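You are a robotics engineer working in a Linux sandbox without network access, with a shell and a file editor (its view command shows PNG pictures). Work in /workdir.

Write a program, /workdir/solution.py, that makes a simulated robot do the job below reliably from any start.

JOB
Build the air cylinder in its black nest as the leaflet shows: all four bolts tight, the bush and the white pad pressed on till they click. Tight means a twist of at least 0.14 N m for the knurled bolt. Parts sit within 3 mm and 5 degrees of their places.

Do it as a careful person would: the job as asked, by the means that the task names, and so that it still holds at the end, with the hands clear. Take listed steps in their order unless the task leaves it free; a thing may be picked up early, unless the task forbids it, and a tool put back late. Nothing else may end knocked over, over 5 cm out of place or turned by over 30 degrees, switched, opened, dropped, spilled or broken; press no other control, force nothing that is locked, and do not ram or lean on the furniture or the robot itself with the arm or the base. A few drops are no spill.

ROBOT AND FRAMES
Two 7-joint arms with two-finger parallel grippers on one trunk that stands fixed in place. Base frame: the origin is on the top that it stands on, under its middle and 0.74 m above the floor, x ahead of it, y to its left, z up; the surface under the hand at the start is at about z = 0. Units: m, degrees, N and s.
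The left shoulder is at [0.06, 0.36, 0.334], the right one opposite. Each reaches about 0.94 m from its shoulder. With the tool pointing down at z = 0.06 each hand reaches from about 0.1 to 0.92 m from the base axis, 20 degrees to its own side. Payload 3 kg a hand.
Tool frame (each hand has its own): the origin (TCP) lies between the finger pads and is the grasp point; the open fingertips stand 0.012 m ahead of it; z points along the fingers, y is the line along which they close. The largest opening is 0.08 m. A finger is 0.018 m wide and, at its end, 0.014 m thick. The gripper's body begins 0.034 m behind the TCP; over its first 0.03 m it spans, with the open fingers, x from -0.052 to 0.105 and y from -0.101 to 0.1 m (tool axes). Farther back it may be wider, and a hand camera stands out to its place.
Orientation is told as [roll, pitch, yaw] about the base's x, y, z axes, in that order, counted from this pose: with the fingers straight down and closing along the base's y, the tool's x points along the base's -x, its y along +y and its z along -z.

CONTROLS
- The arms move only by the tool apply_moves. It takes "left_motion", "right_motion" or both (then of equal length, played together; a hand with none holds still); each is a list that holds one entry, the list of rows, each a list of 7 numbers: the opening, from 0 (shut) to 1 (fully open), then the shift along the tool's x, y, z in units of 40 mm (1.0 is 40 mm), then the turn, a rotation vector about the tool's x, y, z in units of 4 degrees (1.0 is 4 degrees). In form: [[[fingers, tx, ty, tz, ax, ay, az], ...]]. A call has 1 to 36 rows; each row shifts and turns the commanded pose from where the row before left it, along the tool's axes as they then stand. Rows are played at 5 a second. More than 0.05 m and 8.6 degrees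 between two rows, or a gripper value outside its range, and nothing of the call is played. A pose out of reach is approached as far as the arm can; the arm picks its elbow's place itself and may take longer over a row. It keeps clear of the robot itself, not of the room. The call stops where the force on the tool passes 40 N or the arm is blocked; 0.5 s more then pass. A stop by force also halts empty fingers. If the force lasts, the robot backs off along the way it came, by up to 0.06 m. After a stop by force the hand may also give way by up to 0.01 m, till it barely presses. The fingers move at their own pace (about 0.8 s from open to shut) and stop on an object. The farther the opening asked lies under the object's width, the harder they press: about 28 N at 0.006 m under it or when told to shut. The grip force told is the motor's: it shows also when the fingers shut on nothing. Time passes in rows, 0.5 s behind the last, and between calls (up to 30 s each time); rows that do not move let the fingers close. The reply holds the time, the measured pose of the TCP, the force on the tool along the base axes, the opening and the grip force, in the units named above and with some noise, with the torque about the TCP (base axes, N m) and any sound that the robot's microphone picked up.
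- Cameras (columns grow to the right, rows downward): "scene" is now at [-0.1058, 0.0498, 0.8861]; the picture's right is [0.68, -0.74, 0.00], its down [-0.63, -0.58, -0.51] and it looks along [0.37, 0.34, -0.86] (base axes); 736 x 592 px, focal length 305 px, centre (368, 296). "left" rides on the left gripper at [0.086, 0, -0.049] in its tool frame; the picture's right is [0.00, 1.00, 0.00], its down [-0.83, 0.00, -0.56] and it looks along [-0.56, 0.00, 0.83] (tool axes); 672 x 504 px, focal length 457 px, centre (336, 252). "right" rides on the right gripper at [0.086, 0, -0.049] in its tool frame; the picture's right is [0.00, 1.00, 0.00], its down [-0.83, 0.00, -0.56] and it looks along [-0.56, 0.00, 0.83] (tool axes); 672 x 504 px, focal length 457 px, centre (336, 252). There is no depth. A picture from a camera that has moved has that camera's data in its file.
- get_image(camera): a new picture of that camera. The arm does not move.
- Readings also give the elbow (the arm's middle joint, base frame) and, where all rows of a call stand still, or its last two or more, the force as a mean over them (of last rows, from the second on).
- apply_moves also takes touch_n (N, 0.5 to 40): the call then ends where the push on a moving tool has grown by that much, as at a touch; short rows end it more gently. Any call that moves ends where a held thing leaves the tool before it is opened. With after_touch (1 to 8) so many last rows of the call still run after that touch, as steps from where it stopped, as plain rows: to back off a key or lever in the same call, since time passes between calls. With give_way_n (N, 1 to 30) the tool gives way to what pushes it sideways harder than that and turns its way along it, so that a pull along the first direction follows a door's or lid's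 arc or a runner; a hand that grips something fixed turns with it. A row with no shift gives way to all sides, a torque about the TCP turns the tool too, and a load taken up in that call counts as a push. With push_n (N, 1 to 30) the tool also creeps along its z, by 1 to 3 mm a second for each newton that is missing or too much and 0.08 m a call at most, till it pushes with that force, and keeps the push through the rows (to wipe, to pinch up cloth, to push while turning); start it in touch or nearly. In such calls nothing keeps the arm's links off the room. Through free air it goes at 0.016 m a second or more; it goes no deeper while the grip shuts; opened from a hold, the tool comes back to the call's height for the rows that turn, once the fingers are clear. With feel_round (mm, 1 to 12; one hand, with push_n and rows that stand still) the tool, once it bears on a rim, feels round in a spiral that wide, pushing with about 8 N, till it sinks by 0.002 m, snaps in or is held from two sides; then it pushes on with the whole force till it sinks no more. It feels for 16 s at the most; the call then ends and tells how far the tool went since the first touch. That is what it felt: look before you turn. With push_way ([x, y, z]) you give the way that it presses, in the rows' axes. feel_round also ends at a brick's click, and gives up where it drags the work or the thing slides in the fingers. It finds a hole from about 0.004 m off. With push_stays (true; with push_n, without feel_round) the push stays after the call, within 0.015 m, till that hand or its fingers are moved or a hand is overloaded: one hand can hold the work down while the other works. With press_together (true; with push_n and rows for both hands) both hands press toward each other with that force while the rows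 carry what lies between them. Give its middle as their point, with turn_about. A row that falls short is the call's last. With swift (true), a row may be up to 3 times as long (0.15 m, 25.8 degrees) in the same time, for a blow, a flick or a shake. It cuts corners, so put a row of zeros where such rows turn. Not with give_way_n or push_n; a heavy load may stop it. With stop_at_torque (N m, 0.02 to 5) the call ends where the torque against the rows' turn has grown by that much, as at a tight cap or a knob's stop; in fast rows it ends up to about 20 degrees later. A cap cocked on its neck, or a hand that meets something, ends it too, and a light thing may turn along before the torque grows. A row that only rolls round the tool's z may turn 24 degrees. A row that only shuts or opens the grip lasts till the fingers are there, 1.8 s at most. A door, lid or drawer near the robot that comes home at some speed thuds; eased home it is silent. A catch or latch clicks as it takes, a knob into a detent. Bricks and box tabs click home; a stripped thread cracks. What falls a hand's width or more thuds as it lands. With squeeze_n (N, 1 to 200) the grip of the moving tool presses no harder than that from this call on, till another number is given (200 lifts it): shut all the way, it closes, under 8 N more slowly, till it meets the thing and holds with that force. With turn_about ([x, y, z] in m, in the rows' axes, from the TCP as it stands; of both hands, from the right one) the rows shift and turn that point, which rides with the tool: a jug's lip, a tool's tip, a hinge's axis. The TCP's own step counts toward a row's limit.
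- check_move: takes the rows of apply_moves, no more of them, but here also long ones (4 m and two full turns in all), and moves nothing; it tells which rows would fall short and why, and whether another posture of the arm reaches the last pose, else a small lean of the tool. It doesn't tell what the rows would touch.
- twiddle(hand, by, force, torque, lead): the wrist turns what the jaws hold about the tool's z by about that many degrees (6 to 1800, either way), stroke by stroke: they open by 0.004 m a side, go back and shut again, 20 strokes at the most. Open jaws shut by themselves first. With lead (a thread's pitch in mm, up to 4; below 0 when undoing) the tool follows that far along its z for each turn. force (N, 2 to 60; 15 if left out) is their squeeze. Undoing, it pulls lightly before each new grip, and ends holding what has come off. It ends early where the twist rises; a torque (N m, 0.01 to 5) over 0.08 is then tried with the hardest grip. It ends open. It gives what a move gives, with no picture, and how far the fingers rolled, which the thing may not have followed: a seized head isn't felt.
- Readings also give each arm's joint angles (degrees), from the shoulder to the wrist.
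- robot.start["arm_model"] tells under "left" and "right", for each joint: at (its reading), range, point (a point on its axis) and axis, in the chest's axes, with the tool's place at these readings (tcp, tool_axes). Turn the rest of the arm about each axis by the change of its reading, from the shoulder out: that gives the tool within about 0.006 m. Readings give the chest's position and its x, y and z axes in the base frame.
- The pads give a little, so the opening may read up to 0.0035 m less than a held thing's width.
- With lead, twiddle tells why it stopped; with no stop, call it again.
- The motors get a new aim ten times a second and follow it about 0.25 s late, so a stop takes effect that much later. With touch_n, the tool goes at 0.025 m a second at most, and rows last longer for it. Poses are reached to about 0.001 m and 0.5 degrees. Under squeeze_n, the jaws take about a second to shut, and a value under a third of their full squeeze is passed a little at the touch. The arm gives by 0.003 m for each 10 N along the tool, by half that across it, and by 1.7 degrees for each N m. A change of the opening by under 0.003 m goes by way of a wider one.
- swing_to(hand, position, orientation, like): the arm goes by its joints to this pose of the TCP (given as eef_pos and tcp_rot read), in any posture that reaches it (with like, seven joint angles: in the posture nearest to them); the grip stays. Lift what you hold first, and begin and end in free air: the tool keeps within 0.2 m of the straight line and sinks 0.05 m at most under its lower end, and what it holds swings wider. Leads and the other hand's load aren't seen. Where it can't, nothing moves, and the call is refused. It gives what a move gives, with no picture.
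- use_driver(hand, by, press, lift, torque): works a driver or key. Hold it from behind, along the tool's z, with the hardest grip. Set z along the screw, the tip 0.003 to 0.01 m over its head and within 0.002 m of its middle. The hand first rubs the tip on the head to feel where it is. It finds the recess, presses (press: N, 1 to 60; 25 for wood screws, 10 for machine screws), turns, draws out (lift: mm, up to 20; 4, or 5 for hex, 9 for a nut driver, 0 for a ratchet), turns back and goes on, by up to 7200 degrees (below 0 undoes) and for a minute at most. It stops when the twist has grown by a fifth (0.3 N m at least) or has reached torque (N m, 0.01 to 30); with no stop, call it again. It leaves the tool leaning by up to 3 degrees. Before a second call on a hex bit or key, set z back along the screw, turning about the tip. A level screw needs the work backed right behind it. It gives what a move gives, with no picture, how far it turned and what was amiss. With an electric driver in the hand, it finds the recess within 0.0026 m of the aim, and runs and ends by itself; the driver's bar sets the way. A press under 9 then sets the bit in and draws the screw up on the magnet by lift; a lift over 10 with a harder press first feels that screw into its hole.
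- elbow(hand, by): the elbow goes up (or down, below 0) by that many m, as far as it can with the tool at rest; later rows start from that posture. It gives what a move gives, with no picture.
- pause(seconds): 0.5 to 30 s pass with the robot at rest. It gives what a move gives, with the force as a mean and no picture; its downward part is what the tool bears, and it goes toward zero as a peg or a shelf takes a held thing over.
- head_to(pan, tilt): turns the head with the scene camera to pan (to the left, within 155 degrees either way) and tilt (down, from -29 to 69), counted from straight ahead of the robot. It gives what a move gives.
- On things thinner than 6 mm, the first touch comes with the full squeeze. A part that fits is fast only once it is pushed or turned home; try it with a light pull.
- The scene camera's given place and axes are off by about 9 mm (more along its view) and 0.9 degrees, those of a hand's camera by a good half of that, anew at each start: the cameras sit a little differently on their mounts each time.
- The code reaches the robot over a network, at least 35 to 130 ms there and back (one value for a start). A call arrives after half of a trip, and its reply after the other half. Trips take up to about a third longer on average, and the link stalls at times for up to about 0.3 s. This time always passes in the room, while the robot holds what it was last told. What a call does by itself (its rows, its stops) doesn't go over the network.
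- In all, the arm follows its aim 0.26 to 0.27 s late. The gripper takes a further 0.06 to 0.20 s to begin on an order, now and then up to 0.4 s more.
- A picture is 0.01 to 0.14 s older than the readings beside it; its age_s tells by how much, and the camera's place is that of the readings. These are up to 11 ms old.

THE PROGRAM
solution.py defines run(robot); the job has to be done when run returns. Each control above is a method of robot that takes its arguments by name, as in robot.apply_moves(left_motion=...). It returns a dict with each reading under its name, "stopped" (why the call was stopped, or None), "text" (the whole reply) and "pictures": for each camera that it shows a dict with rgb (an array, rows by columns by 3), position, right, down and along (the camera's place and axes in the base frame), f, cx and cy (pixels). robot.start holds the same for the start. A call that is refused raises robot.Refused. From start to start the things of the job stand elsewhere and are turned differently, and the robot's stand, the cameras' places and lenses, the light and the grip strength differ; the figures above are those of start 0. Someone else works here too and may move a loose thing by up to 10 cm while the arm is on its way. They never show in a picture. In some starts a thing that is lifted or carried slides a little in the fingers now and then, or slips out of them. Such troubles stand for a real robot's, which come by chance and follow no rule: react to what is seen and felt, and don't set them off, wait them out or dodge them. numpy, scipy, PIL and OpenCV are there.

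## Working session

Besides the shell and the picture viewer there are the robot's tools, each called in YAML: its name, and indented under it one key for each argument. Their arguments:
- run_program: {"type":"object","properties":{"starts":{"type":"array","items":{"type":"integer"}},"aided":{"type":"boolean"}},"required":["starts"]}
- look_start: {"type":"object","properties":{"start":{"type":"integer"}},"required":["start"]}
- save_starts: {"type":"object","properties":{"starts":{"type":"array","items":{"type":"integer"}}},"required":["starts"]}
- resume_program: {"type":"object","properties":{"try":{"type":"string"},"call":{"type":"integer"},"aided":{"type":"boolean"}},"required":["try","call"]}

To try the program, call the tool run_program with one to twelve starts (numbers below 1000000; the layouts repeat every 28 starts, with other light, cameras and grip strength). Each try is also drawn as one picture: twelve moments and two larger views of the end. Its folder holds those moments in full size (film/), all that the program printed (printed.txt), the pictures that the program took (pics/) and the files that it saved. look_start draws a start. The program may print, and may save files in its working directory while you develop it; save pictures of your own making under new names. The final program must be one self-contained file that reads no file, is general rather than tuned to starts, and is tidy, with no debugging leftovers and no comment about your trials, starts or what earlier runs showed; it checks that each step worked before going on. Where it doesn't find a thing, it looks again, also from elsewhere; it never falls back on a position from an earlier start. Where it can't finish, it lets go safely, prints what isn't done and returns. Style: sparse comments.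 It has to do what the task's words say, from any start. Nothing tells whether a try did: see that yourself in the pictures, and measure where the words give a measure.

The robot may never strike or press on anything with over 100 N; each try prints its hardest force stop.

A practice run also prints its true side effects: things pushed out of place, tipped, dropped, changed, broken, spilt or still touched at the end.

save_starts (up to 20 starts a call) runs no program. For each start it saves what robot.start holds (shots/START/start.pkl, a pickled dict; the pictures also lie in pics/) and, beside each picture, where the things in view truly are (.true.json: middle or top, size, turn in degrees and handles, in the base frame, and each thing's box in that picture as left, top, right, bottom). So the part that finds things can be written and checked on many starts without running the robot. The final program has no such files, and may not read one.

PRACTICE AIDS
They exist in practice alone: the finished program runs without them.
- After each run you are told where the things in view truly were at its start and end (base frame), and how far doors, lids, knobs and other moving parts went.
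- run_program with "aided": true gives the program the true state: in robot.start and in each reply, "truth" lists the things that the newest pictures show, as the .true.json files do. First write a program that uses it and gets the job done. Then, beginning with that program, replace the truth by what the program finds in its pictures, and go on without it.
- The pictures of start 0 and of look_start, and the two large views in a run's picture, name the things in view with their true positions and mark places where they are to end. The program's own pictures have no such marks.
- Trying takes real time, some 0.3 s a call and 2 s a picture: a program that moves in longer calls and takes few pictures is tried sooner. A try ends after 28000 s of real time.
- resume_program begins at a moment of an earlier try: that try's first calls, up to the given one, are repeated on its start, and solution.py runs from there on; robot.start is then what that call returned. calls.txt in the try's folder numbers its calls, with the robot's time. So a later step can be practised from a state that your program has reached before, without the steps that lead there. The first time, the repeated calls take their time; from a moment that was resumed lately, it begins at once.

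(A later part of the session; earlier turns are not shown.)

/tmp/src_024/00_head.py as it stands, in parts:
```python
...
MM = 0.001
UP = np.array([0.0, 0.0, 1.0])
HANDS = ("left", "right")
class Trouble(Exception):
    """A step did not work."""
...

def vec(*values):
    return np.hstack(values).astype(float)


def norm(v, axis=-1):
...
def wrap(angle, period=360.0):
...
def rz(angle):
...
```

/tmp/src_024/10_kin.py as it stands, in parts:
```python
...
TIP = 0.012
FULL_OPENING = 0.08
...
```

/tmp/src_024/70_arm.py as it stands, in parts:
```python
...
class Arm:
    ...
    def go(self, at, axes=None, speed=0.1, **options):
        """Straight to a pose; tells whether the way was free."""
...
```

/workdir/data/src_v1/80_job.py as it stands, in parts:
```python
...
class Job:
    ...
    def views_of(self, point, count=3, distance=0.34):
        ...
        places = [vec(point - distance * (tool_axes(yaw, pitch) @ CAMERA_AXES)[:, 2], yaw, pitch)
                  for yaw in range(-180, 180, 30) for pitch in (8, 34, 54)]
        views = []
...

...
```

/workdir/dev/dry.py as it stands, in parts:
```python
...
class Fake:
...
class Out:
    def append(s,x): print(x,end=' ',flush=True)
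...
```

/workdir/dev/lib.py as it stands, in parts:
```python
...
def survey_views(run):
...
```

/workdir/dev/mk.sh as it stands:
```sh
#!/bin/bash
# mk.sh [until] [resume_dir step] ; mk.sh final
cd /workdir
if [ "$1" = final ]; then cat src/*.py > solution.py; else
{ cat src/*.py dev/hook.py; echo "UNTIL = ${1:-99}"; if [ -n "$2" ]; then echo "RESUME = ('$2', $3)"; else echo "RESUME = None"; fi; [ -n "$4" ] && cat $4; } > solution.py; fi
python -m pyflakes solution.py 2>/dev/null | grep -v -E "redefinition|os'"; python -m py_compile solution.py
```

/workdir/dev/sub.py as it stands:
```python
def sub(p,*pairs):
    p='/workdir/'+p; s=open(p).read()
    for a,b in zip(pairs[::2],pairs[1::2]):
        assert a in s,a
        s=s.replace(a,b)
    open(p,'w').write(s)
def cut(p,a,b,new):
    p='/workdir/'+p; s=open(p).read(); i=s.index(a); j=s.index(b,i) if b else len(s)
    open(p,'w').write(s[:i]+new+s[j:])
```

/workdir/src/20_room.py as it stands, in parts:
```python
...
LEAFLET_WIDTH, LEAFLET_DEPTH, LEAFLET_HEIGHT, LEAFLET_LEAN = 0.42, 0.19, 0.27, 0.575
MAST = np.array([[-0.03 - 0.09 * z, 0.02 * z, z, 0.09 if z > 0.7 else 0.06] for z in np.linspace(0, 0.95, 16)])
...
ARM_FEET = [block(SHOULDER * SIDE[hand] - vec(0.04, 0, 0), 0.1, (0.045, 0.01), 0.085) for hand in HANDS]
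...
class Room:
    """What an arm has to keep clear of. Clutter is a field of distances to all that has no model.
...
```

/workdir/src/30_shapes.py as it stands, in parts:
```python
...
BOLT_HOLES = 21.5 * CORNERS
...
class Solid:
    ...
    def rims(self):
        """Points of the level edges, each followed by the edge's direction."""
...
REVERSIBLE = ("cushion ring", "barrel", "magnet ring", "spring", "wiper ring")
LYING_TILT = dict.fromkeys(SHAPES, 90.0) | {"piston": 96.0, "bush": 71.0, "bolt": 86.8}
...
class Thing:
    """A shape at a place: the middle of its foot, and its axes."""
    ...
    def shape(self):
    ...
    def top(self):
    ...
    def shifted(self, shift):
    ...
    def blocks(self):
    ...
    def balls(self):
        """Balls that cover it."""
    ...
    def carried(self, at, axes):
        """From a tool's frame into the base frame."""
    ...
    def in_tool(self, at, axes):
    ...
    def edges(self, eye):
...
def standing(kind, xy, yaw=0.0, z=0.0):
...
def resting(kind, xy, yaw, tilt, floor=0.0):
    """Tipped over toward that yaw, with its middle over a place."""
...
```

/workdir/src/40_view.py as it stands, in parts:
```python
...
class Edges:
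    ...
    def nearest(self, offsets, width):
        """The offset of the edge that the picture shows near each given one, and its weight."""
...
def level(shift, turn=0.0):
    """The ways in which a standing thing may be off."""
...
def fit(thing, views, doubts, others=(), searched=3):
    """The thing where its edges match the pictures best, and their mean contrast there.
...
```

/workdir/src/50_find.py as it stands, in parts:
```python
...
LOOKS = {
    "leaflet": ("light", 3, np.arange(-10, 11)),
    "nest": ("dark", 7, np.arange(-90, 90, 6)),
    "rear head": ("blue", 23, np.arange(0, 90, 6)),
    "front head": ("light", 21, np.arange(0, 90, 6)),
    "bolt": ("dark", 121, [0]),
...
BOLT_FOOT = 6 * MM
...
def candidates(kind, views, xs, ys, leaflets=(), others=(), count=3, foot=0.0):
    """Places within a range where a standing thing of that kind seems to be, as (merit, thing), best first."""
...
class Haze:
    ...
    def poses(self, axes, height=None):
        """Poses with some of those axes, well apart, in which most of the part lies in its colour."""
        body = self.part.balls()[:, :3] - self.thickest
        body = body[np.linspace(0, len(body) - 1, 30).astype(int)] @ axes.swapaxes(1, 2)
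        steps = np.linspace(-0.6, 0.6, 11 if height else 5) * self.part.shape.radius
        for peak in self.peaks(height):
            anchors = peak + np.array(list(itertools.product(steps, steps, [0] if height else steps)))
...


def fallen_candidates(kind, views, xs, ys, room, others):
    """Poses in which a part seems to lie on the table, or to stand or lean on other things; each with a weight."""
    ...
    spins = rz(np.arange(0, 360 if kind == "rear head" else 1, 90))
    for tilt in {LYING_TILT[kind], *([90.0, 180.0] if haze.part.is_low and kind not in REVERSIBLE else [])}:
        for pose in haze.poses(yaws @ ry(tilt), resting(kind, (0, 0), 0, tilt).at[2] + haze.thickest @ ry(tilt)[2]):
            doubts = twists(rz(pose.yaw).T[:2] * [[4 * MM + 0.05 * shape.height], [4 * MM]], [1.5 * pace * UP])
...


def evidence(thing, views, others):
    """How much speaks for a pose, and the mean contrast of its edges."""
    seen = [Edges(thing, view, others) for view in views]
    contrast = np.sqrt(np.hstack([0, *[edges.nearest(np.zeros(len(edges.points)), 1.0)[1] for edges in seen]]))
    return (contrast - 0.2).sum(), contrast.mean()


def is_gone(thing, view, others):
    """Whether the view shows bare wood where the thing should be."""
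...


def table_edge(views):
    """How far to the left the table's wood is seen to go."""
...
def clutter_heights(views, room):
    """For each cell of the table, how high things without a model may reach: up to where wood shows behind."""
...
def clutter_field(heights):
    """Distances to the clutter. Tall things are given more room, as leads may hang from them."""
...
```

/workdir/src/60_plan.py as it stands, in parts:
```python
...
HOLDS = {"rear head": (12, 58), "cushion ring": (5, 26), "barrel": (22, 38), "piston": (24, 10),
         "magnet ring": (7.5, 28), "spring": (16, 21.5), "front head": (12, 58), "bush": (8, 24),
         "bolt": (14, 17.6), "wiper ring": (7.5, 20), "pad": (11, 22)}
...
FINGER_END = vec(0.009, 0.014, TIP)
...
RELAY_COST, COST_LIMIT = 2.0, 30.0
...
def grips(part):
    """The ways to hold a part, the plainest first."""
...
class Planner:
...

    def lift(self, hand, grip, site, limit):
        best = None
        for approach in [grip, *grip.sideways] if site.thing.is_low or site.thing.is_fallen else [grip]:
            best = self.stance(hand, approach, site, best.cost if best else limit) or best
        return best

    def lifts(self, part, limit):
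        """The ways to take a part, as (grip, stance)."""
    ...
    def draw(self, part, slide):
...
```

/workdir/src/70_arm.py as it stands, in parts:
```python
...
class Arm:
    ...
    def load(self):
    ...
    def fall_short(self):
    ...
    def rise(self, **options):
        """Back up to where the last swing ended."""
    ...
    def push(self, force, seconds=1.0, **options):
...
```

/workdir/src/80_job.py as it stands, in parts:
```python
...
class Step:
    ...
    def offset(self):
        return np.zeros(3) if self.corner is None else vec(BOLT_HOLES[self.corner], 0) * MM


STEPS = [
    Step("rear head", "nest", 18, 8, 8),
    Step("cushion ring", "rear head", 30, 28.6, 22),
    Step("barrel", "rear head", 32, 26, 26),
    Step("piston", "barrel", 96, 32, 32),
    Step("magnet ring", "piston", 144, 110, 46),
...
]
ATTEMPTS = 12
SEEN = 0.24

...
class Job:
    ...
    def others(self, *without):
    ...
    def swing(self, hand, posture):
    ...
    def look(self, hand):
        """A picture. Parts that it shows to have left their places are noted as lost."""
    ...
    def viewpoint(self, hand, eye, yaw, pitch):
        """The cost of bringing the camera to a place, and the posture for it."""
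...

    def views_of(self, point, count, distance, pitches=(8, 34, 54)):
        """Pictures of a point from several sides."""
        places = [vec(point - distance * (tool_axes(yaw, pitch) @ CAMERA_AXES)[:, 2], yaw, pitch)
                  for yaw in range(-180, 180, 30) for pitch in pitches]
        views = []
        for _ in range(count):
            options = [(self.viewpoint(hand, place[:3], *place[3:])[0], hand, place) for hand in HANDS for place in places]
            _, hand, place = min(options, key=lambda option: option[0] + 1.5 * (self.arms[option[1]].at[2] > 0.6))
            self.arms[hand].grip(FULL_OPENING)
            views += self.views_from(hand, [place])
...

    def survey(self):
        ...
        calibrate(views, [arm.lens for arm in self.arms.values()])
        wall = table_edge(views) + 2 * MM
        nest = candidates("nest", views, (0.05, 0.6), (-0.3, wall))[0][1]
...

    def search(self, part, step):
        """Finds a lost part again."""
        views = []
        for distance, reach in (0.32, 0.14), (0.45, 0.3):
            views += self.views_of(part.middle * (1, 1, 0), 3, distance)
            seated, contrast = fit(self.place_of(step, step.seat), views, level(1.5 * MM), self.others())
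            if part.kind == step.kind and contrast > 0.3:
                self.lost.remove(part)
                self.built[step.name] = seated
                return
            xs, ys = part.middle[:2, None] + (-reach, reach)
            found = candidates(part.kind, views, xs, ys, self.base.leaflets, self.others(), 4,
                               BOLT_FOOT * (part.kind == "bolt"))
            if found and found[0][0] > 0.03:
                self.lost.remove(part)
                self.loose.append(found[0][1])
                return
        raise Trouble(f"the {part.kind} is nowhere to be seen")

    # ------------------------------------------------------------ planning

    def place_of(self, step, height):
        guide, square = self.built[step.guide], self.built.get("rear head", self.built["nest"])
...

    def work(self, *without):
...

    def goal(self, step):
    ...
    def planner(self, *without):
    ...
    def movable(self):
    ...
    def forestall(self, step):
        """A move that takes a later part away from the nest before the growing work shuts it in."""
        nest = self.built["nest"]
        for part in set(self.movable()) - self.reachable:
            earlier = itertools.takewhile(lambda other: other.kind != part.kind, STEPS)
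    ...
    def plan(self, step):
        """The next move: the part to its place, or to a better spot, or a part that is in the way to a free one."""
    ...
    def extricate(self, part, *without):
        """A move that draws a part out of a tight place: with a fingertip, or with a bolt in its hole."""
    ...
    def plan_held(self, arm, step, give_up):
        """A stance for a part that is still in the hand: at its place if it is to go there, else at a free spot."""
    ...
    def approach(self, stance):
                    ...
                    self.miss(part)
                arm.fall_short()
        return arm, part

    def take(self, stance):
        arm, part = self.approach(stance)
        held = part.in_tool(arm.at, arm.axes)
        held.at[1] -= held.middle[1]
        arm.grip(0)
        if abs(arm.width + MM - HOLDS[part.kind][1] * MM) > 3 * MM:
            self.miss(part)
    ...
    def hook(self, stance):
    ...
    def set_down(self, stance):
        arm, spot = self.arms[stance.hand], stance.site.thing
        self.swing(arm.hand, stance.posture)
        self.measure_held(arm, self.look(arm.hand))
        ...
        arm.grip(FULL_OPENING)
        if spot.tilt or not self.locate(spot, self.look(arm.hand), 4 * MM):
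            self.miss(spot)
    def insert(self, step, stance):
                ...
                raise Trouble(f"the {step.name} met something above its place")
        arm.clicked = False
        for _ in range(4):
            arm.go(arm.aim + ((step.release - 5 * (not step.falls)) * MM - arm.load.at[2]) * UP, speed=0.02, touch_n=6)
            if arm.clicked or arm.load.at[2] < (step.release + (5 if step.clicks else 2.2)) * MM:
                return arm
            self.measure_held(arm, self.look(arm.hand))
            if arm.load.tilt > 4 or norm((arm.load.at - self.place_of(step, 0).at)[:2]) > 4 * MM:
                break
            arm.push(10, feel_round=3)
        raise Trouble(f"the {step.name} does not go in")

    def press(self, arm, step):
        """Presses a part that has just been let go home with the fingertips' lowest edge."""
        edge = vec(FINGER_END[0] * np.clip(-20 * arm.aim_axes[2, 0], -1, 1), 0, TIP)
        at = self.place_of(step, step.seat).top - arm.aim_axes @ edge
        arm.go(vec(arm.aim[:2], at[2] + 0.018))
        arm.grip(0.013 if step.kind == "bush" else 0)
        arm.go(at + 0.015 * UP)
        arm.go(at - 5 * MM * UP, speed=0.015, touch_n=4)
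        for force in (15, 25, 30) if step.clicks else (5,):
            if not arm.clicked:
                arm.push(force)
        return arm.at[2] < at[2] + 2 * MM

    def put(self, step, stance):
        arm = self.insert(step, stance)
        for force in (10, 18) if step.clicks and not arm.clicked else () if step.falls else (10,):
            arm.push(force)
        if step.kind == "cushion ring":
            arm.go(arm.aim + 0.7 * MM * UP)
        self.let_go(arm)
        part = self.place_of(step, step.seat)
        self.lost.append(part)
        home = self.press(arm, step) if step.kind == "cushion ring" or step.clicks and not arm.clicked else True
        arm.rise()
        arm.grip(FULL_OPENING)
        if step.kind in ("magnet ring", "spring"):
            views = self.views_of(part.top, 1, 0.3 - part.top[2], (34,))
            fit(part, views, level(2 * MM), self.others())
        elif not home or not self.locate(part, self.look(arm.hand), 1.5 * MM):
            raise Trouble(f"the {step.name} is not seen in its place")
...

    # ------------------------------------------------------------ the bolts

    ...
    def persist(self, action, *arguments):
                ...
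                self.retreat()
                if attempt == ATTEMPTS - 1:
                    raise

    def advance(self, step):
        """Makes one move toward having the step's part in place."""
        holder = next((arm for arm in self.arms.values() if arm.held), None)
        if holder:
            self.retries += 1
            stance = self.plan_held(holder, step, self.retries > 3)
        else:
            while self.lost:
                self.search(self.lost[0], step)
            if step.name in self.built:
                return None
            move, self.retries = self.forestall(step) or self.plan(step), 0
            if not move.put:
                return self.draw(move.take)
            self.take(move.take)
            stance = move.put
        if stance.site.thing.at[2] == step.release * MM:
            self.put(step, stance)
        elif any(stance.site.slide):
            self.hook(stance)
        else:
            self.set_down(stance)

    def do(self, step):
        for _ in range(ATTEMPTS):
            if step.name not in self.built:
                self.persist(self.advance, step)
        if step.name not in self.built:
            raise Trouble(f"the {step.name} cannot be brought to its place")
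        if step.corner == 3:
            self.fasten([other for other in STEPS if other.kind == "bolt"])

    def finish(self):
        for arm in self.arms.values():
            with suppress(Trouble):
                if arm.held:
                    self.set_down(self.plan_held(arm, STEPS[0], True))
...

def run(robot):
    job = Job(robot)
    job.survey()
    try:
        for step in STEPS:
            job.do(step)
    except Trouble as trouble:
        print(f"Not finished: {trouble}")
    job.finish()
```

```bash
cd /workdir; cat > /tmp/ed.py <<'E'
exec(open('/workdir/dev/sub.py').read())
sub('src/50_find.py','''        body = self.part.balls()[:, :3] - self.thickest
        body = body[np.linspace(0, len(body) - 1, 30).astype(int)] @ axes.swapaxes(1, 2)
        steps = np.linspace(-0.6, 0.6, 11 if height else 5) * self.part.shape.radius
''','''        shape = self.part.shape
        body = np.array(shape.bodies[0].rims() if shape.is_square else self.part.balls())[:, :3] - self.thickest
        body = body[np.linspace(0, len(body) - 1, 30).astype(int)] @ axes.swapaxes(1, 2)
        steps = np.linspace(-0.6, 0.6, 11 if height else 5) * shape.radius
''','''    for tilt in {LYING_TILT[kind], *([90.0, 180.0] if haze.part.is_low and kind not in REVERSIBLE else [])}:
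''','''    for tilt in fallen_tilts(kind):
''','''def fallen_candidates(''','''def fallen_tilts(kind):
    return {LYING_TILT[kind], *([] if kind in (*REVERSIBLE, "piston", "bolt") else [90.0, 180.0])}


def fallen_candidates(''','''def is_gone(''','''def settled(thing):
    """The same pose, made exact where it is close to standing upright or to resting on the table."""
    axis = -thing.axis if thing.kind in REVERSIBLE and thing.tilt > 90 else thing.axis
    yaw = thing.yaw if abs(axis[2]) > 0.99 else np.degrees(np.arctan2(axis[1], axis[0]))
    for tilt in (0.0, *fallen_tilts(thing.kind)):
        rest = resting(thing.kind, thing.middle, yaw, tilt)
        if norm(rest.middle - thing.middle) + norm(rest.axis - axis) * thing.size < 4 * MM:
            return rest
    tilt = 0.0 if axis[2] > 0.99 else np.degrees(np.arctan2(norm(axis[:2]), axis[2]))
    pose = resting(thing.kind, thing.middle, yaw, tilt)
    return pose.shifted(thing.middle - pose.middle)


def sighting(kind, views, centre, reach, room, others, seats):
    """The likeliest pose of a part near a place, with the contrast of its edges."""
    xs, ys = centre[:2, None] + (-reach, reach)
    upright = candidates(kind, views, xs, ys, room.leaflets, others, 3, BOLT_FOOT * (kind == "bolt"))
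    found = [(thing, 1.0) for _, thing in upright] + list(fallen_candidates(kind, views, xs, ys, room, others))
    found += [(fit(seat, views, level(3 * MM), others)[0], 1.2) for seat in seats]
    if not found:
        return None, 0.0
    best = max(found, key=lambda pair: evidence(pair[0], views, others)[0] * pair[1])[0]
    return settled(best), evidence(best, views, others)[1]


def is_gone(''','contrast = np.sqrt(np.hstack([0, *[edges.nearest(np.zeros(len(edges.points)), 1.0)[1] for edges in seen]]))\n    return (contrast - 0.2).sum(), contrast.mean()',
'contrast = np.sqrt(np.hstack([0, *[edges.nearest(np.zeros(len(edges.points)), 1.0)[1] for edges in seen]]))\n    return (contrast - 0.2).sum(), contrast.sum() / (len(contrast) + 20)')

cut('src/80_job.py','    def search(','    # ------------------------------------------------------------ planning','''    def search(self, part, step):
        """Finds a lost part again: in its place, near where it was, or anywhere on the table."""
        room = replace(self.base, blocks=(*ARM_FEET, *(block for thing in self.others() for block in thing.blocks())))
        seat = self.place_of(step, step.seat)
        seek = partial(sighting, part.kind, room=room, others=self.others(), seats=[seat] * (part.kind == step.kind))
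        table = [vec(x, y, 0) for y in np.arange(room.left_wall - 0.14, -0.45, -0.26) for x in (0.2, 0.42)]
        for centre in part.middle * (1, 1, 0), *sorted(table, key=lambda place: norm(place - part.middle)):
            found, contrast = seek(self.views_of(centre, 3, 0.33), centre, 0.23)
            if contrast > SEEN and (contrast < PLAINLY_SEEN or norm((found.middle - centre)[:2]) > 0.1):
                found, contrast = seek(self.views_of(found.middle, 3, 0.26), found.middle, 0.03 + found.size)
            if contrast > (SEEN + PLAINLY_SEEN) / 2:
                self.lost.remove(part)
                if part.kind != step.kind or not step.is_seated(found, seat):
                    self.loose.append(found)
                elif step.kind == "cushion ring":
                    self.reseat(step)
                else:
                    self.built[step.name] = seat.shifted((found.at - seat.at) * (1, 1, 0))
                return
        raise Missing(f"the {part.kind} is nowhere to be seen")

''')
sub('src/00_head.py','''def vec(''','''class Missing(Trouble):
    """A thing cannot be found."""


def vec(''')
sub('src/80_job.py','SEEN = 0.24','SEEN, PLAINLY_SEEN = 0.24, 0.36',
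'''vec(BOLT_HOLES[self.corner], 0) * MM
''','''vec(BOLT_HOLES[self.corner], 0) * MM

    def is_seated(self, part, seat):
        """Whether a part is in its place, or needs no more than a push to be."""
        height, tilt = (5 * MM, 16) if self.clicks or self.kind == "cushion ring" else (3.5 * MM, 8)
        off, turn = part.middle - seat.middle, wrap(part.yaw - seat.yaw, seat.symmetry or 1)
        return norm(off[:2]) < 5 * MM and abs(off[2]) < height and part.tilt < tilt and abs(turn) < 5
''',
'''        """A move that takes a later part away from the nest before the growing work shuts it in."""
        nest = self.built["nest"]
''','''        """A move that frees a later part before the bolts are used up, or before the growing work shuts it in."""
        for part in self.movable() if step.corner == 0 else ():
            if not any(self.planner(*self.movable()).lifts(part, COST_LIMIT)) and (move := self.extricate(part)):
                return move
        nest = self.built["nest"]
''',
'''                arm.fall_short()
        return arm, part
''','''                arm.fall_short()
        return arm, part, stance.grip.held.carried(at, axes).in_tool(arm.at, arm.axes)
''',
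'''        arm, part = self.approach(stance)
        held = part.in_tool(arm.at, arm.axes)
''','''        arm, part, held = self.approach(stance)
''',
'abs(arm.width + MM - HOLDS[part.kind][1] * MM) > 3 * MM:','abs(arm.width + MM - stance.grip.width) > 3 * MM + 0.1 * stance.grip.width * part.is_fallen:',
'''        arm, part = self.approach(stance)
        arm.push(4)''','''        arm, part, _ = self.approach(stance)
        arm.push(4)''',
'''        arm, spot = self.arms[stance.hand], stance.site.thing
''','''        arm, spot = self.arms[stance.hand], stance.grip.held.carried(stance.at, stance.axes)
''','if spot.tilt or not self.locate','if self.taken.is_fallen or spot.tilt or not self.locate')
cut('src/80_job.py','        arm.clicked = False\n','    # ------------------------------------------------------------ the bolts','''        arm.clicked = False
        if step.kind == "bolt":
            self.find_hole(arm)
        for _ in range(4):
            drop = arm.load.at[2] - (step.release - 5 * (not step.falls)) * MM
            arm.go(arm.aim - max(drop, 0) * UP, speed=0.02, touch_n=6)
            if arm.clicked or arm.load.at[2] < (step.release + (5 if step.clicks else 2.2)) * MM:
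                return arm
            self.measure_held(arm, self.look(arm.hand))
            if arm.load.tilt > 4 or norm((arm.load.middle - self.place_of(step, 0).at)[:2]) > 5 * MM:
                break
            arm.push(10, feel_round=3)
        raise Trouble(f"the {step.name} does not go in")

    def find_hole(self, arm):
        """Feels for the hole with light touches of a bolt's tip, then brings the bolt's head over the tip."""
        start, axes = arm.aim, arm.aim_axes
        for aside in (0 * UP, *2.8 * MM * rz(np.arange(0, 360, 60))[:, 0], *5.5 * MM * rz(np.arange(0, 360, 30))[:, 0]):
            if aside.any():
                arm.go(vec(arm.aim[:2], start[2]), axes)
                arm.go(start + aside)
            arm.go(start + aside - 0.01 * UP, speed=0.01, touch_n=2.5)
            if arm.at[2] < start[2] - 7.5 * MM:
                tip = arm.held.at - aside @ axes
                turn = Rotation.align_vectors(arm.held.top - tip, arm.held.axis)[0].as_matrix()
                arm.held = Thing("bolt", tip, turn @ arm.held.axes)
                if aside.any():
                    arm.go(arm.aim + axes @ (tip - turn.T @ tip), axes @ turn.T)
                return
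        raise Trouble("the bolt does not find its hole")

    def press(self, arm, step):
        """Presses a part home with the fingertips' lowest edge; tells whether that got down far enough."""
        edge = vec(FINGER_END[0] * np.clip(-20 * arm.aim_axes[2, 0], -1, 1), 0, TIP)
        at = self.place_of(step, step.seat).top - arm.aim_axes @ edge
        arm.go(vec(arm.aim[:2], max(at[2] + 0.018, arm.aim[2])))
        arm.grip(0.013 if step.kind == "bush" else 0)
        arm.go(vec(at[:2], arm.aim[2]))
        arm.go(at - 5 * MM * UP, speed=0.015, touch_n=4)
        for force in (10, 20) if step.clicks else (5,):
            if not arm.clicked:
                arm.push(force)
        return arm.at[2] < at[2] + 2 * MM

    def put(self, step, stance):
        arm = self.insert(step, stance)
        if not step.falls and not arm.clicked:
            arm.push(10)
        if step.kind == "cushion ring":
            arm.go(arm.aim + 0.7 * MM * UP)
        self.let_go(arm)
        self.confirm(arm, step, step.kind != "cushion ring" or self.press(arm, step))

    def confirm(self, arm, step, home):
        """Takes the hand back and checks by sight that the part is in its place."""
        part = self.place_of(step, step.seat)
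        self.lost.append(part)
        arm.rise()
        arm.grip(FULL_OPENING)
        hidden = step.kind in ("magnet ring", "spring")
        views = self.views_of(part.top, 1, 0.3 - part.top[2], (34,)) if hidden else [self.look(arm.hand)]
        if not home or not any(self.locate(part, view, (3 if hidden else 1.5) * MM) for view in views):
            raise Trouble(f"the {step.name} is not seen in its place")
        self.lost.remove(part)
        self.built[step.name] = part

    def reseat(self, step):
        """Comes back to push a part home. Under the pad, the bush has to be gripped for that."""
        ways, site = self.planner(), replace(self.goal(step), work=self.work(self.built.get(step.name)))
        stance = ways.cheapest(itertools.product(HANDS, grips(site.thing), [site]))
        if not stance:
            raise Trouble(f"no arm can press the {step.name}")
        arm = self.arms[stance.hand]
        arm.grip(stance.grip.opening)
        self.swing(arm.hand, stance.posture)
        arm.clicked = False
        if step.kind == "bush" and "pad" in self.built:
            arm.go(stance.at, touch_n=5)
            arm.grip(0)
            arm.push(10)
            self.let_go(arm)
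        elif step.clicks:
            self.press(arm, step)
        else:
            self.confirm(arm, step, self.press(arm, step))
        arm.rise()

    def secure(self):
        """Presses the bush and the pad again while fewer of them are heard to have caught than are on."""
        steps, readings = [step for step in STEPS if step.clicks and step.name in self.built], self.arms["left"].readings
        for step in steps[::-1] * 2:
            if readings["catches"] < len(steps):
                self.persist(self.reseat, step)
        if readings["catches"] < len(steps):
            print(f"Not certain: no click of the {' or the '.join(step.name for step in steps)} was heard")
        readings["catches"] = len(steps)

''')
sub('src/60_plan.py','''    def lift(self, hand, grip, site, limit):
        best = None
        for approach in [grip, *grip.sideways] if site.thing.is_low or site.thing.is_fallen else [grip]:
            best = self.stance(hand, approach, site, best.cost if best else limit) or best
        return best
''','''    def cheapest(self, choices, limit=COST_LIMIT):
        best = None
        for hand, grip, site in choices:
            best = self.stance(hand, grip, site, best.cost if best else limit) or best
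        return best

    def lift(self, hand, grip, site, limit):
        approaches = [grip, *grip.sideways] if site.thing.is_low or site.thing.is_fallen else [grip]
        return self.cheapest(((hand, approach, site) for approach in approaches), limit)
''')
sub('src/80_job.py','''            best = None
            for site in sites:
                best = ways.stance(arm.hand, grip, site, best.cost if best else COST_LIMIT) or best
            if best:
                return best
''','''            if stance := ways.cheapest((arm.hand, grip, site) for site in sites):
                return stance
''',
'if attempt == ATTEMPTS - 1:','if attempt == ATTEMPTS - 1 or isinstance(trouble, Missing):')
cut('src/80_job.py','    def advance(','    def finish(','''    def advance(self, step):
        """Makes one move toward having the step's part in place."""
        holder = next((arm for arm in self.arms.values() if arm.held), None)
        while self.lost and not holder:
            self.search(self.lost[0], step)
        if step.name in self.built:
            return None
        if any(part.kind == step.kind == "bush" and part.is_fallen for part in ([self.taken] if holder else self.loose)):
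            step = replace(step, release=BUSH_HELD_SIDEWAYS)
        if holder:
            self.retries += 1
            stance = self.plan_held(holder, step, self.retries > 3)
        else:
            move, self.retries = self.forestall(step) or self.plan(step), 0
            if not move.put:
                return self.draw(move.take)
            self.take(move.take)
            stance = move.put
        if stance.site.thing.at[2] == step.release * MM:
            return self.put(step, stance)
        return self.hook(stance) if any(stance.site.slide) else self.set_down(stance)

    def do(self, step):
        for _ in range(ATTEMPTS):
            if step.name not in self.built:
                self.persist(self.advance, step)
        if step.name not in self.built:
            raise Trouble(f"the {step.name} cannot be brought to its place")
        for arm in self.arms.values():
            arm.shunned.clear()
        if step.corner == 3:
            self.fasten([other for other in STEPS if other.kind == "bolt"])
        if step.corner in (None, 3):
            self.secure()

''')
sub('src/80_job.py','ATTEMPTS = 12\n','BUSH_HELD_SIDEWAYS = 112\nATTEMPTS = 12\n')
cut('src/80_job.py','def run(robot)',None,'''def run(robot):
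    job, left = Job(robot), list(STEPS)
    try:
        job.survey()
        while left:
            job.do(left[0])
            left.pop(0)
    except Trouble as trouble:
        print(f"Not done, as {trouble}: {', '.join(step.name for step in left)}")
    job.finish()
''')
E
python /tmp/ed.py; dev/mk.sh final; sed -n '/def survey/,/def search/p' src/80_job.py | head -5; for n in 140 147 156; do grep -c "fit" runs/024_start$n/log.txt; done; grep -h "^fit put" runs/024*/log.txt | cut -c1-150
```

```text
    def survey(self):
        for arm in self.arms.values():
            arm.go(arm.at + vec(-0.3 * max(arm.at[0] - 0.4, 0), 0, 0.1))
        views = self.views_from("left", [(0.28, 0.32, 0.48, 0, 34)])
        self.base.left_wall = (self.arms["left"].balls() @ (0, 1, 0, 1)).max()
58
200
56
fit put [283] magnet ring [329.9 466.1  46. ] yaw 0.1 lean [0. 0.] moved [-0.6  0.3  0. ] c 0.29 TRUE [330. 465.  51.] z[0.046, 0.055] yaw -10.0 tilt 
fit put [317] spring [329.7 467.3  55. ] yaw 0.1 lean [0. 0.] moved [-0.6  1.9  0. ] c 0.37 TRUE [329. 467.  75.] z[0.055, 0.095] yaw 107.0 tilt 0
fit put [423] magnet ring [331.2 215.2  46. ] yaw -0.0 lean [0. 0.] moved [ 0.1 -0.3  0. ] c 0.46 TRUE [331. 215.  45.] z[0.04, 0.049] yaw -173.0 tilt
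fit put [465] spring [330.3 215.   55. ] yaw -0.0 lean [0. 0.] moved [-0.6 -0.2  0. ] c 0.57 TRUE [330. 215.  69.] z[0.049, 0.089] yaw -146.0 tilt 0
fit put [389] magnet ring [328.7 263.9  46. ] yaw -0.3 lean [0. 0.] moved [-0.1  1.1  0. ] c 0.47 TRUE [329. 264.  51.] z[0.046, 0.055] yaw -116.0 til
fit put [461] spring [329.3 266.1  55. ] yaw -0.3 lean [0. 0.] moved [-0.   1.2  0. ] c 0.52 TRUE [330. 266.  75.] z[0.055, 0.095] yaw 47.0 tilt 0
fit put [309] magnet ring [330.2 266.4  46. ] yaw 0.0 lean [0. 0.] moved [0.9 3.  0. ] c 0.44 TRUE [331. 267.  45.] z[0.04, 0.049] yaw -93.0 tilt 0
fit put [367] spring [332.1 265.7  55. ] yaw 0.0 lean [0. 0.] moved [0.9 0.  0. ] c 0.55 TRUE [332. 266.  69.] z[0.049, 0.089] yaw -7.0 tilt 0
fit put [277] magnet ring [330.1 464.8  46. ] yaw 0.0 lean [0. 0.] moved [0.7 0.6 0. ] c 0.37 TRUE [330. 465.  51.] z[0.046, 0.055] yaw -150.0 tilt 0
fit put [311] spring [329.9 464.1  55. ] yaw 0.0 lean [0. 0.] moved [-0.2 -0.3  0. ] c 0.37 TRUE [330. 464.  75.] z[0.055, 0.095] yaw 108.0 tilt 0
fit put [334] magnet ring [328.8 214.5  46. ] yaw -0.0 lean [0. 0.] moved [-0.6 -0.1  0. ] c 0.41 TRUE [328. 214.  51.] z[0.046, 0.055] yaw 104.0 tilt
fit put [370] spring [328.7 214.4  55. ] yaw -0.0 lean [0. 0.] moved [-0.1  0.2  0. ] c 0.40 TRUE [329. 215.  75.] z[0.055, 0.095] yaw 52.0 tilt 0
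```

```bash
cd /workdir; cat > /tmp/ed.py <<'E'
exec(open('/workdir/dev/sub.py').read())
cut('src/80_job.py','        wall = table_edge(views) + 2 * MM','    def search(','''        for y in (wall - 0.3, wall - 0.55, None):
            try:
                return self.identify(views)
            except Missing:
                if y is None:
                    raise
                views += self.views_of(vec(0.3, y, 0), 4, 0.48)

    def identify(self, views):
        def find(kind, xs, least_y, count=1):
            found = candidates(kind, views, xs, (least_y, wall), leaflets, things, count + 2, BOLT_FOOT * (kind == "bolt"))
            if len(found) < count or found[count - 1][0] < 0.01:
                raise Missing(f"the {kind} is nowhere to be seen")
            return [thing for _, thing in found[:count]]

        wall, leaflets, things = table_edge(views) + 2 * MM, [], []
        nest, = find("nest", (0.05, 0.6), -0.3)
        leaflets, things = find("leaflet", (0.3, 0.65), nest.at[1] - 0.35), [nest]
        for kind in list(LOOKS)[2:]:
            things += find(kind, (0.02, 0.62), nest.at[1] - 0.52, sum(step.kind == kind for step in STEPS))
        bolts = np.array([thing.at for thing in things if thing.kind == "bolt"])
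        row = np.linalg.svd(bolts - bolts.mean(0))[2][0]
        self.fixtures = [standing("bolt block", bolts.mean(0), np.degrees(np.arctan2(row[1], row[0])))]
        self.built, self.loose = {"nest": nest}, things[1:]
        self.base = Room(wall, leaflets[0].at[0] + LEAFLET_DEPTH, leaflets)
        self.base.clutter = clutter_field(clutter_heights(views, replace(self.room("left"), balls=MAST)))

''')
sub('src/80_job.py','''    def views_of(self, point, count, distance, pitches=(8, 34, 54)):
        """Pictures of a point from several sides."""''','''    def views_of(self, point, count, distance):
        """Pictures of a point from above and from several sides."""''','for pitch in pitches]','for pitch in (8, 34, 54)]',
'''            options = [(self.viewpoint(hand, place[:3], *place[3:])[0], hand, place) for hand in HANDS for place in places]
            _, hand, place = min(options, key=lambda option: option[0] + 1.5 * (self.arms[option[1]].at[2] > 0.6))
''','''            hand, place = min(itertools.product(HANDS, places), key=lambda option: cost(*option))
''','''        places = [vec(point - distance''','''        def cost(hand, place):
            is_parked = self.arms[hand].at[2] > 0.6
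            return self.viewpoint(hand, place[:3], *place[3:])[0] + 1.5 * is_parked + 6 * (place[4] != 34)

        places = [vec(point - distance''',', 0.3 - part.top[2], (34,))',', 0.3 - part.top[2])',
'''        hidden = step.kind in ("magnet ring", "spring")
''','''        hidden = step.kind in IN_BARREL
''','BUSH_HELD_SIDEWAYS = 112\n','IN_BARREL = ("magnet ring", "spring")\nBUSH_HELD_SIDEWAYS = 112\n',
'''            if contrast > (SEEN + PLAINLY_SEEN) / 2:
                self.lost.remove(part)
                if part.kind != step.kind or not step.is_seated(found, seat):
                    self.loose.append(found)
                elif step.kind == "cushion ring":
                    self.reseat(step)
                else:
                    self.built[step.name] = seat.shifted((found.at - seat.at) * (1, 1, 0))
                return
        raise Missing(f"the {part.kind} is nowhere to be seen")
''','''            if contrast > (SEEN + PLAINLY_SEEN) / 2:
                return found
            if part.kind in IN_BARREL and norm((part.middle - seat.middle)[:2]) < 3 * MM and part.floor < 0.14:
                return seat
        raise Missing(f"the {part.kind} is nowhere to be seen")

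    def recover(self, part, step):
        found, seat = self.search(part, step), self.place_of(step, step.seat)
        self.lost.remove(part)
        if part.kind != step.kind or not step.is_seated(found, seat):
            self.loose.append(found)
        elif step.kind == "cushion ring":
            self.reseat(step)
        else:
            self.built[step.name] = seat.shifted((found.at - seat.at) * (1, 1, 0))
''','            self.search(self.lost[0], step)','            self.recover(self.lost[0], step)',
'"""Finds a lost part again: in its place, near where it was, or anywhere on the table."""','"""Looks for a lost part near where it was, then all over the table. What was on the rod cannot be far."""')
E
python /tmp/ed.py; dev/mk.sh final; cat > /tmp/t.py <<'E'
exec(open('/workdir/dev/dry.py').read().split('class Out')[0])
c0=candidates
def candidates(kind,*a):
    r=c0(kind,*a); n=a[5]-2; print('%s %.3f/%.3f'%(kind[:4],r[n-1][0],r[n][0] if len(r)>n else 0),end=' '); return r
for n in sys.argv[1:]:
    vs,lens,L=survey_views('024_start'+n); lens['l'][:]=L['left']; lens['r'][:]=L['right']
    job=Job(Fake()); job.identify(vs); print(flush=True)
E
export OMP_NUM_THREADS=1 OPENBLAS_NUM_THREADS=1; python /tmp/t.py 140 145 147 148 149 152 > /tmp/d1.txt 2>&1 & python /tmp/t.py 153 156 158 160 162 166; wait; cat /tmp/d1.txt
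```

```text
nest 0.142/0.012 leaf 0.108/0.011 rear 0.114/0.000 fron 0.179/0.008 bolt 0.062/0.008 cush 0.172/0.012 wipe 0.169/0.019 spri 0.072/0.005 bush 0.104/0.004 magn 0.106/0.019 pad 0.129/0.029 barr 0.156/0.004 pist 0.171/0.041 
nest 0.208/0.028 leaf 0.139/0.008 rear 0.179/0.000 fron 0.337/0.014 bolt 0.109/0.017 cush 0.221/0.021 wipe 0.166/0.027 spri 0.073/0.002 bush 0.209/0.002 magn 0.210/0.019 pad 0.241/0.052 barr 0.254/0.009 pist 0.227/0.036 
nest 0.215/0.020 leaf 0.119/0.007 rear 0.152/0.000 fron 0.296/0.016 bolt 0.105/0.012 cush 0.234/0.024 wipe 0.256/0.027 spri 0.089/0.001 bush 0.154/0.005 magn 0.232/0.015 pad 0.216/0.042 barr 0.263/0.007 pist 0.218/0.036 
nest 0.184/0.018 leaf 0.101/0.005 rear 0.125/0.000 fron 0.198/0.010 bolt 0.092/0.016 cush 0.196/0.022 wipe 0.203/0.024 spri 0.079/0.001 bush 0.158/0.002 magn 0.159/0.017 pad 0.161/0.017 barr 0.143/0.004 pist 0.146/0.044 
nest 0.227/0.022 leaf 0.145/0.007 rear 0.186/0.000 fron 0.246/0.014 bolt 0.109/0.024 cush 0.183/0.032 wipe 0.248/0.013 spri 0.083/0.003 bush 0.230/0.002 magn 0.295/0.029 pad 0.224/0.045 barr 0.279/0.004 pist 0.212/0.049 
nest 0.185/0.014 leaf 0.119/0.013 rear 0.143/0.000 fron 0.289/0.010 bolt 0.092/0.010 cush 0.216/0.021 wipe 0.229/0.018 spri 0.091/0.001 bush 0.147/0.006 magn 0.152/0.035 pad 0.192/0.047 barr 0.160/0.020 pist 0.159/0.043 
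nest 0.085/0.014 leaf 0.092/0.003 rear 0.093/0.000 fron 0.124/0.010 bolt 0.046/0.017 cush 0.060/0.030 wipe 0.127/0.013 spri 0.047/0.002 bush 0.064/0.004 magn 0.103/0.026 pad 0.125/0.020 barr 0.058/0.006 pist 0.100/0.034 
nest 0.166/0.016 leaf 0.100/0.005 rear 0.195/0.000 fron 0.253/0.010 bolt 0.080/0.007 cush 0.196/0.020 wipe 0.227/0.027 spri 0.085/0.002 bush 0.156/0.008 magn 0.196/0.018 pad 0.184/0.044 barr 0.219/0.014 pist 0.223/0.025 
nest 0.108/0.014 leaf 0.105/0.006 rear 0.102/0.000 fron 0.167/0.010 bolt 0.059/0.005 cush 0.164/0.023 wipe 0.135/0.012 spri 0.077/0.001 bush 0.148/0.001 magn 0.179/0.019 pad 0.126/0.022 barr 0.109/0.003 pist 0.091/0.036 
nest 0.156/0.013 leaf 0.099/0.006 rear 0.132/0.000 fron 0.226/0.010 bolt 0.074/0.009 cush 0.127/0.017 wipe 0.179/0.029 spri 0.077/0.000 bush 0.167/0.008 magn 0.134/0.023 pad 0.142/0.041 barr 0.173/0.004 pist 0.148/0.040 
nest 0.213/0.031 leaf 0.144/0.010 rear 0.212/0.000 fron 0.308/0.013 bolt 0.109/0.029 cush 0.247/0.024 wipe 0.218/0.022 spri 0.081/0.003 bush 0.093/0.002 magn 0.208/0.025 pad 0.206/0.054 barr 0.264/0.007 pist 0.211/0.021 
nest 0.174/0.016 leaf 0.110/0.006 rear 0.125/0.000 fron 0.270/0.011 bolt 0.086/0.012 cush 0.201/0.020 wipe 0.164/0.029 spri 0.085/0.011 bush 0.138/0.001 magn 0.231/0.019 pad 0.193/0.046 barr 0.201/0.006 pist 0.224/0.025 
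```

```bash
cd /workdir && ls && wc -l src/*.py && cat dev/e10.py && cat dev/mk.sh
```

```text
__pycache__
data
dev
pics
runs
shots
solution.py
src
start0
    74 src/00_head.py
   117 src/10_kin.py
   136 src/20_room.py
   226 src/30_shapes.py
   269 src/40_view.py
   227 src/50_find.py
   323 src/60_plan.py
   184 src/70_arm.py
   663 src/80_job.py
  2219 total
def _layout(job):
    P = {t.kind: t.at[:2] for t in job.others()}
    def d(n):
        K = pickle.load(open(f'/workdir/data/det{n}.pkl', 'rb'))['known']
        return sum(norm(at[:2] - P[k]) for k, at, yaw in K if k in ('piston', 'barrel', 'nest', 'spring'))
    return min(range(28), key=d)
MODES = {9: 'level', 18: 'tilted', 5: 'work', 22: 'mid'}
_survey1, _take1, _search1, _fasten1 = Job.survey, Job.take, Job.search, Job.fasten
def _survey2(s):
    _survey1(s); _last['mode'] = MODES.get(_layout(s)); _last['dropped'] = set(); LOG('MODE', _last['mode'])
_rng = np.random.default_rng(1)
def _take2(s, stance):
    _take1(s, stance); mode, arm = _last['mode'], s.arms[stance.hand]; kind = arm.held.kind
    step = next(x for x in STEPS if x.name not in s.built)
    if not mode or step.kind != kind or step.name in _last['dropped'] or step.corner in (2, 3): return
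    _last['dropped'].add(step.name); grip = Grip(arm.held, FULL_OPENING); ways = s.planner(); best = None
    spots = [p for p in s.spots(standing(kind, (0, 0))) if p.yaw == 0]; g = s.goal(step); hi = g.thing.at[2] + g.rises[0]
    if mode == 'level': sites = [Site(standing(kind, p.at, y, _rng.uniform(.08, .16)), (.01,), s.work()) for p in spots[:4] for y in (0, 45)]
    if mode == 'tilted': sites = [Site(resting(kind, p.at, y, 75 if kind != 'front head' else 100, .04), (.01,), s.work()) for p in spots[:4] for y in range(0, 360, 30)] + [Site(resting(kind, p.at, y, 60, .05), (.01,), s.work()) for p in spots[:4] for y in range(0, 360, 30)]
    if mode == 'work': sites = [Site(standing(kind, g.thing.at + rz(_rng.uniform(0, 360))[0] * _rng.uniform(.012, .045), g.thing.yaw + 20, hi), (.01,), s.work()) for _ in range(3)]
    if mode == 'mid': sites = [Site(standing(kind, (g.thing.at + s.taken.at) / 2, y, (hi + .07) / 2 + z), (.01,), s.work()) for y in (0, 45) for z in (0.02, .08)]
    for site in sites: best = ways.stance(arm.hand, grip, site, best.cost - .3 if best else 30) or best
    if not best: LOG('NO DROP STANCE'); return
    s.swing(arm.hand, best.posture); LOG('TEST DROP', _s(arm.load)); s.lost.append(arm.load); arm.held = None; arm.grip(FULL_OPENING); arm.call('pause', seconds=2)
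    raise Trouble('test drop')
def _evidence(t, views, others):
    return sum((np.sqrt(e.nearest(np.zeros(len(e.points)), 1.0)[1]) - .2).sum() for e in (Edges(t, v, others) for v in views) if len(e.points))
def _search2(s, part, step):
    kind = part.kind; views = []; tr = None
    def pick():
        c = [t for t in _last.get('truth') or [] if t['name'].endswith(kind) and not any(o.kind == kind and norm(o.middle - t['centre']) < .012 for o in s.others())]
        return min(c, key=lambda t: norm(part.middle[:2] - t['centre'][:2])) if c else None
    n0 = _N[0]; look0 = s.look
    def look(h):
        nonlocal tr
        v = look0(h); tr = pick() or tr; return v
    s.look = look
    try:
        views = s.views_of(part.middle * (1, 1, 0), 3, .32)
        if not tr: s.arms['left'].robot.get_image(camera='scene'); tr = pick()
        if not tr: s.views_of(part.middle * (1, 1, 0), 3, .5)
        if not tr: LOG('NO TRUTH; skipping'); s.lost.remove(part); s.built[step.name] = s.place_of(step, step.seat); return
        if norm(part.middle[:2] - tr['centre'][:2]) > .08: views += s.views_of(vec(tr['centre']), 3, .3)
    finally: del s.look
    c, tilt = vec(tr['centre']), tr['tilt']
    if kind in ('barrel', 'spring') or 'ring' in kind: tilt = min(tilt, 180 - tilt)
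    G = []
    for yaw in range(0, 360, 15 if tilt % 180 > 2 and tilt < 178 or 'head' in kind else 360):
        A = rz(yaw) @ ry(tilt * (tilt > 2))
        for spin in range(0, 360 if kind == 'rear head' else 90, 15) if 'head' in kind and 4 < tilt < 176 else (0,):
            B = A @ rz(spin); t = Thing(kind, c - B @ vec(-.0075 * (kind == 'rear head'), 0, SHAPES[kind].height / 2), B); G.append((_evidence(t, views[-3:], []), t))
    G = [fit(t, views, level(2 * MM, 8 * bool(t.symmetry)), s.others())[0] for _, t in sorted(G, key=lambda g: -g[0])[:8]]
    t = max(G, key=lambda t: _evidence(t, views, s.others()))
    REC('search', _t(part), [v.id for v in views], [_t(o) for o in s.others()], _t(t), tr, step.name, _dump(s))
    LOG('>> TRUTH SEARCH', _s(t), 'tilt', t.tilt, 'from', part.middle * 1000, tr, [v.id for v in views])
    s.lost.remove(part); seat = s.place_of(step, step.seat)
    if kind == step.kind and norm(t.middle - seat.middle) < 3 * MM and t.tilt < 5: s.built[step.name] = seat
    else: s.loose.append(t)
_do1 = Job.do
def _do2(s, step):
    try: _do1(s, step)
    except Trouble as e:
        LOG('STEP FAILED', step.name, e); print('STEP FAILED', step.name, e)
        for a in s.arms.values(): a.held = None; a.grip(FULL_OPENING)
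        s.lost.clear(); s.built[step.name] = s.place_of(step, step.seat)
        if step.kind in ('rear head', 'barrel', 'piston', 'front head'): raise
ATTEMPTS = 6
Job.survey, Job.take, Job.search, Job.do = _survey2, _take2, _search2, _do2
Job.fasten = lambda s, b: None if _last['mode'] else _fasten1(s, b)
#!/bin/bash
# mk.sh [until] [resume_dir step] ; mk.sh final
cd /workdir
if [ "$1" = final ]; then cat src/*.py > solution.py; else
{ cat src/*.py dev/hook.py; echo "UNTIL = ${1:-99}"; if [ -n "$2" ]; then echo "RESUME = ('$2', $3)"; else echo "RESUME = None"; fi; [ -n "$4" ] && cat $4; } > solution.py; fi
python -m pyflakes solution.py 2>/dev/null | grep -v -E "redefinition|os'"; python -m py_compile solution.py
```

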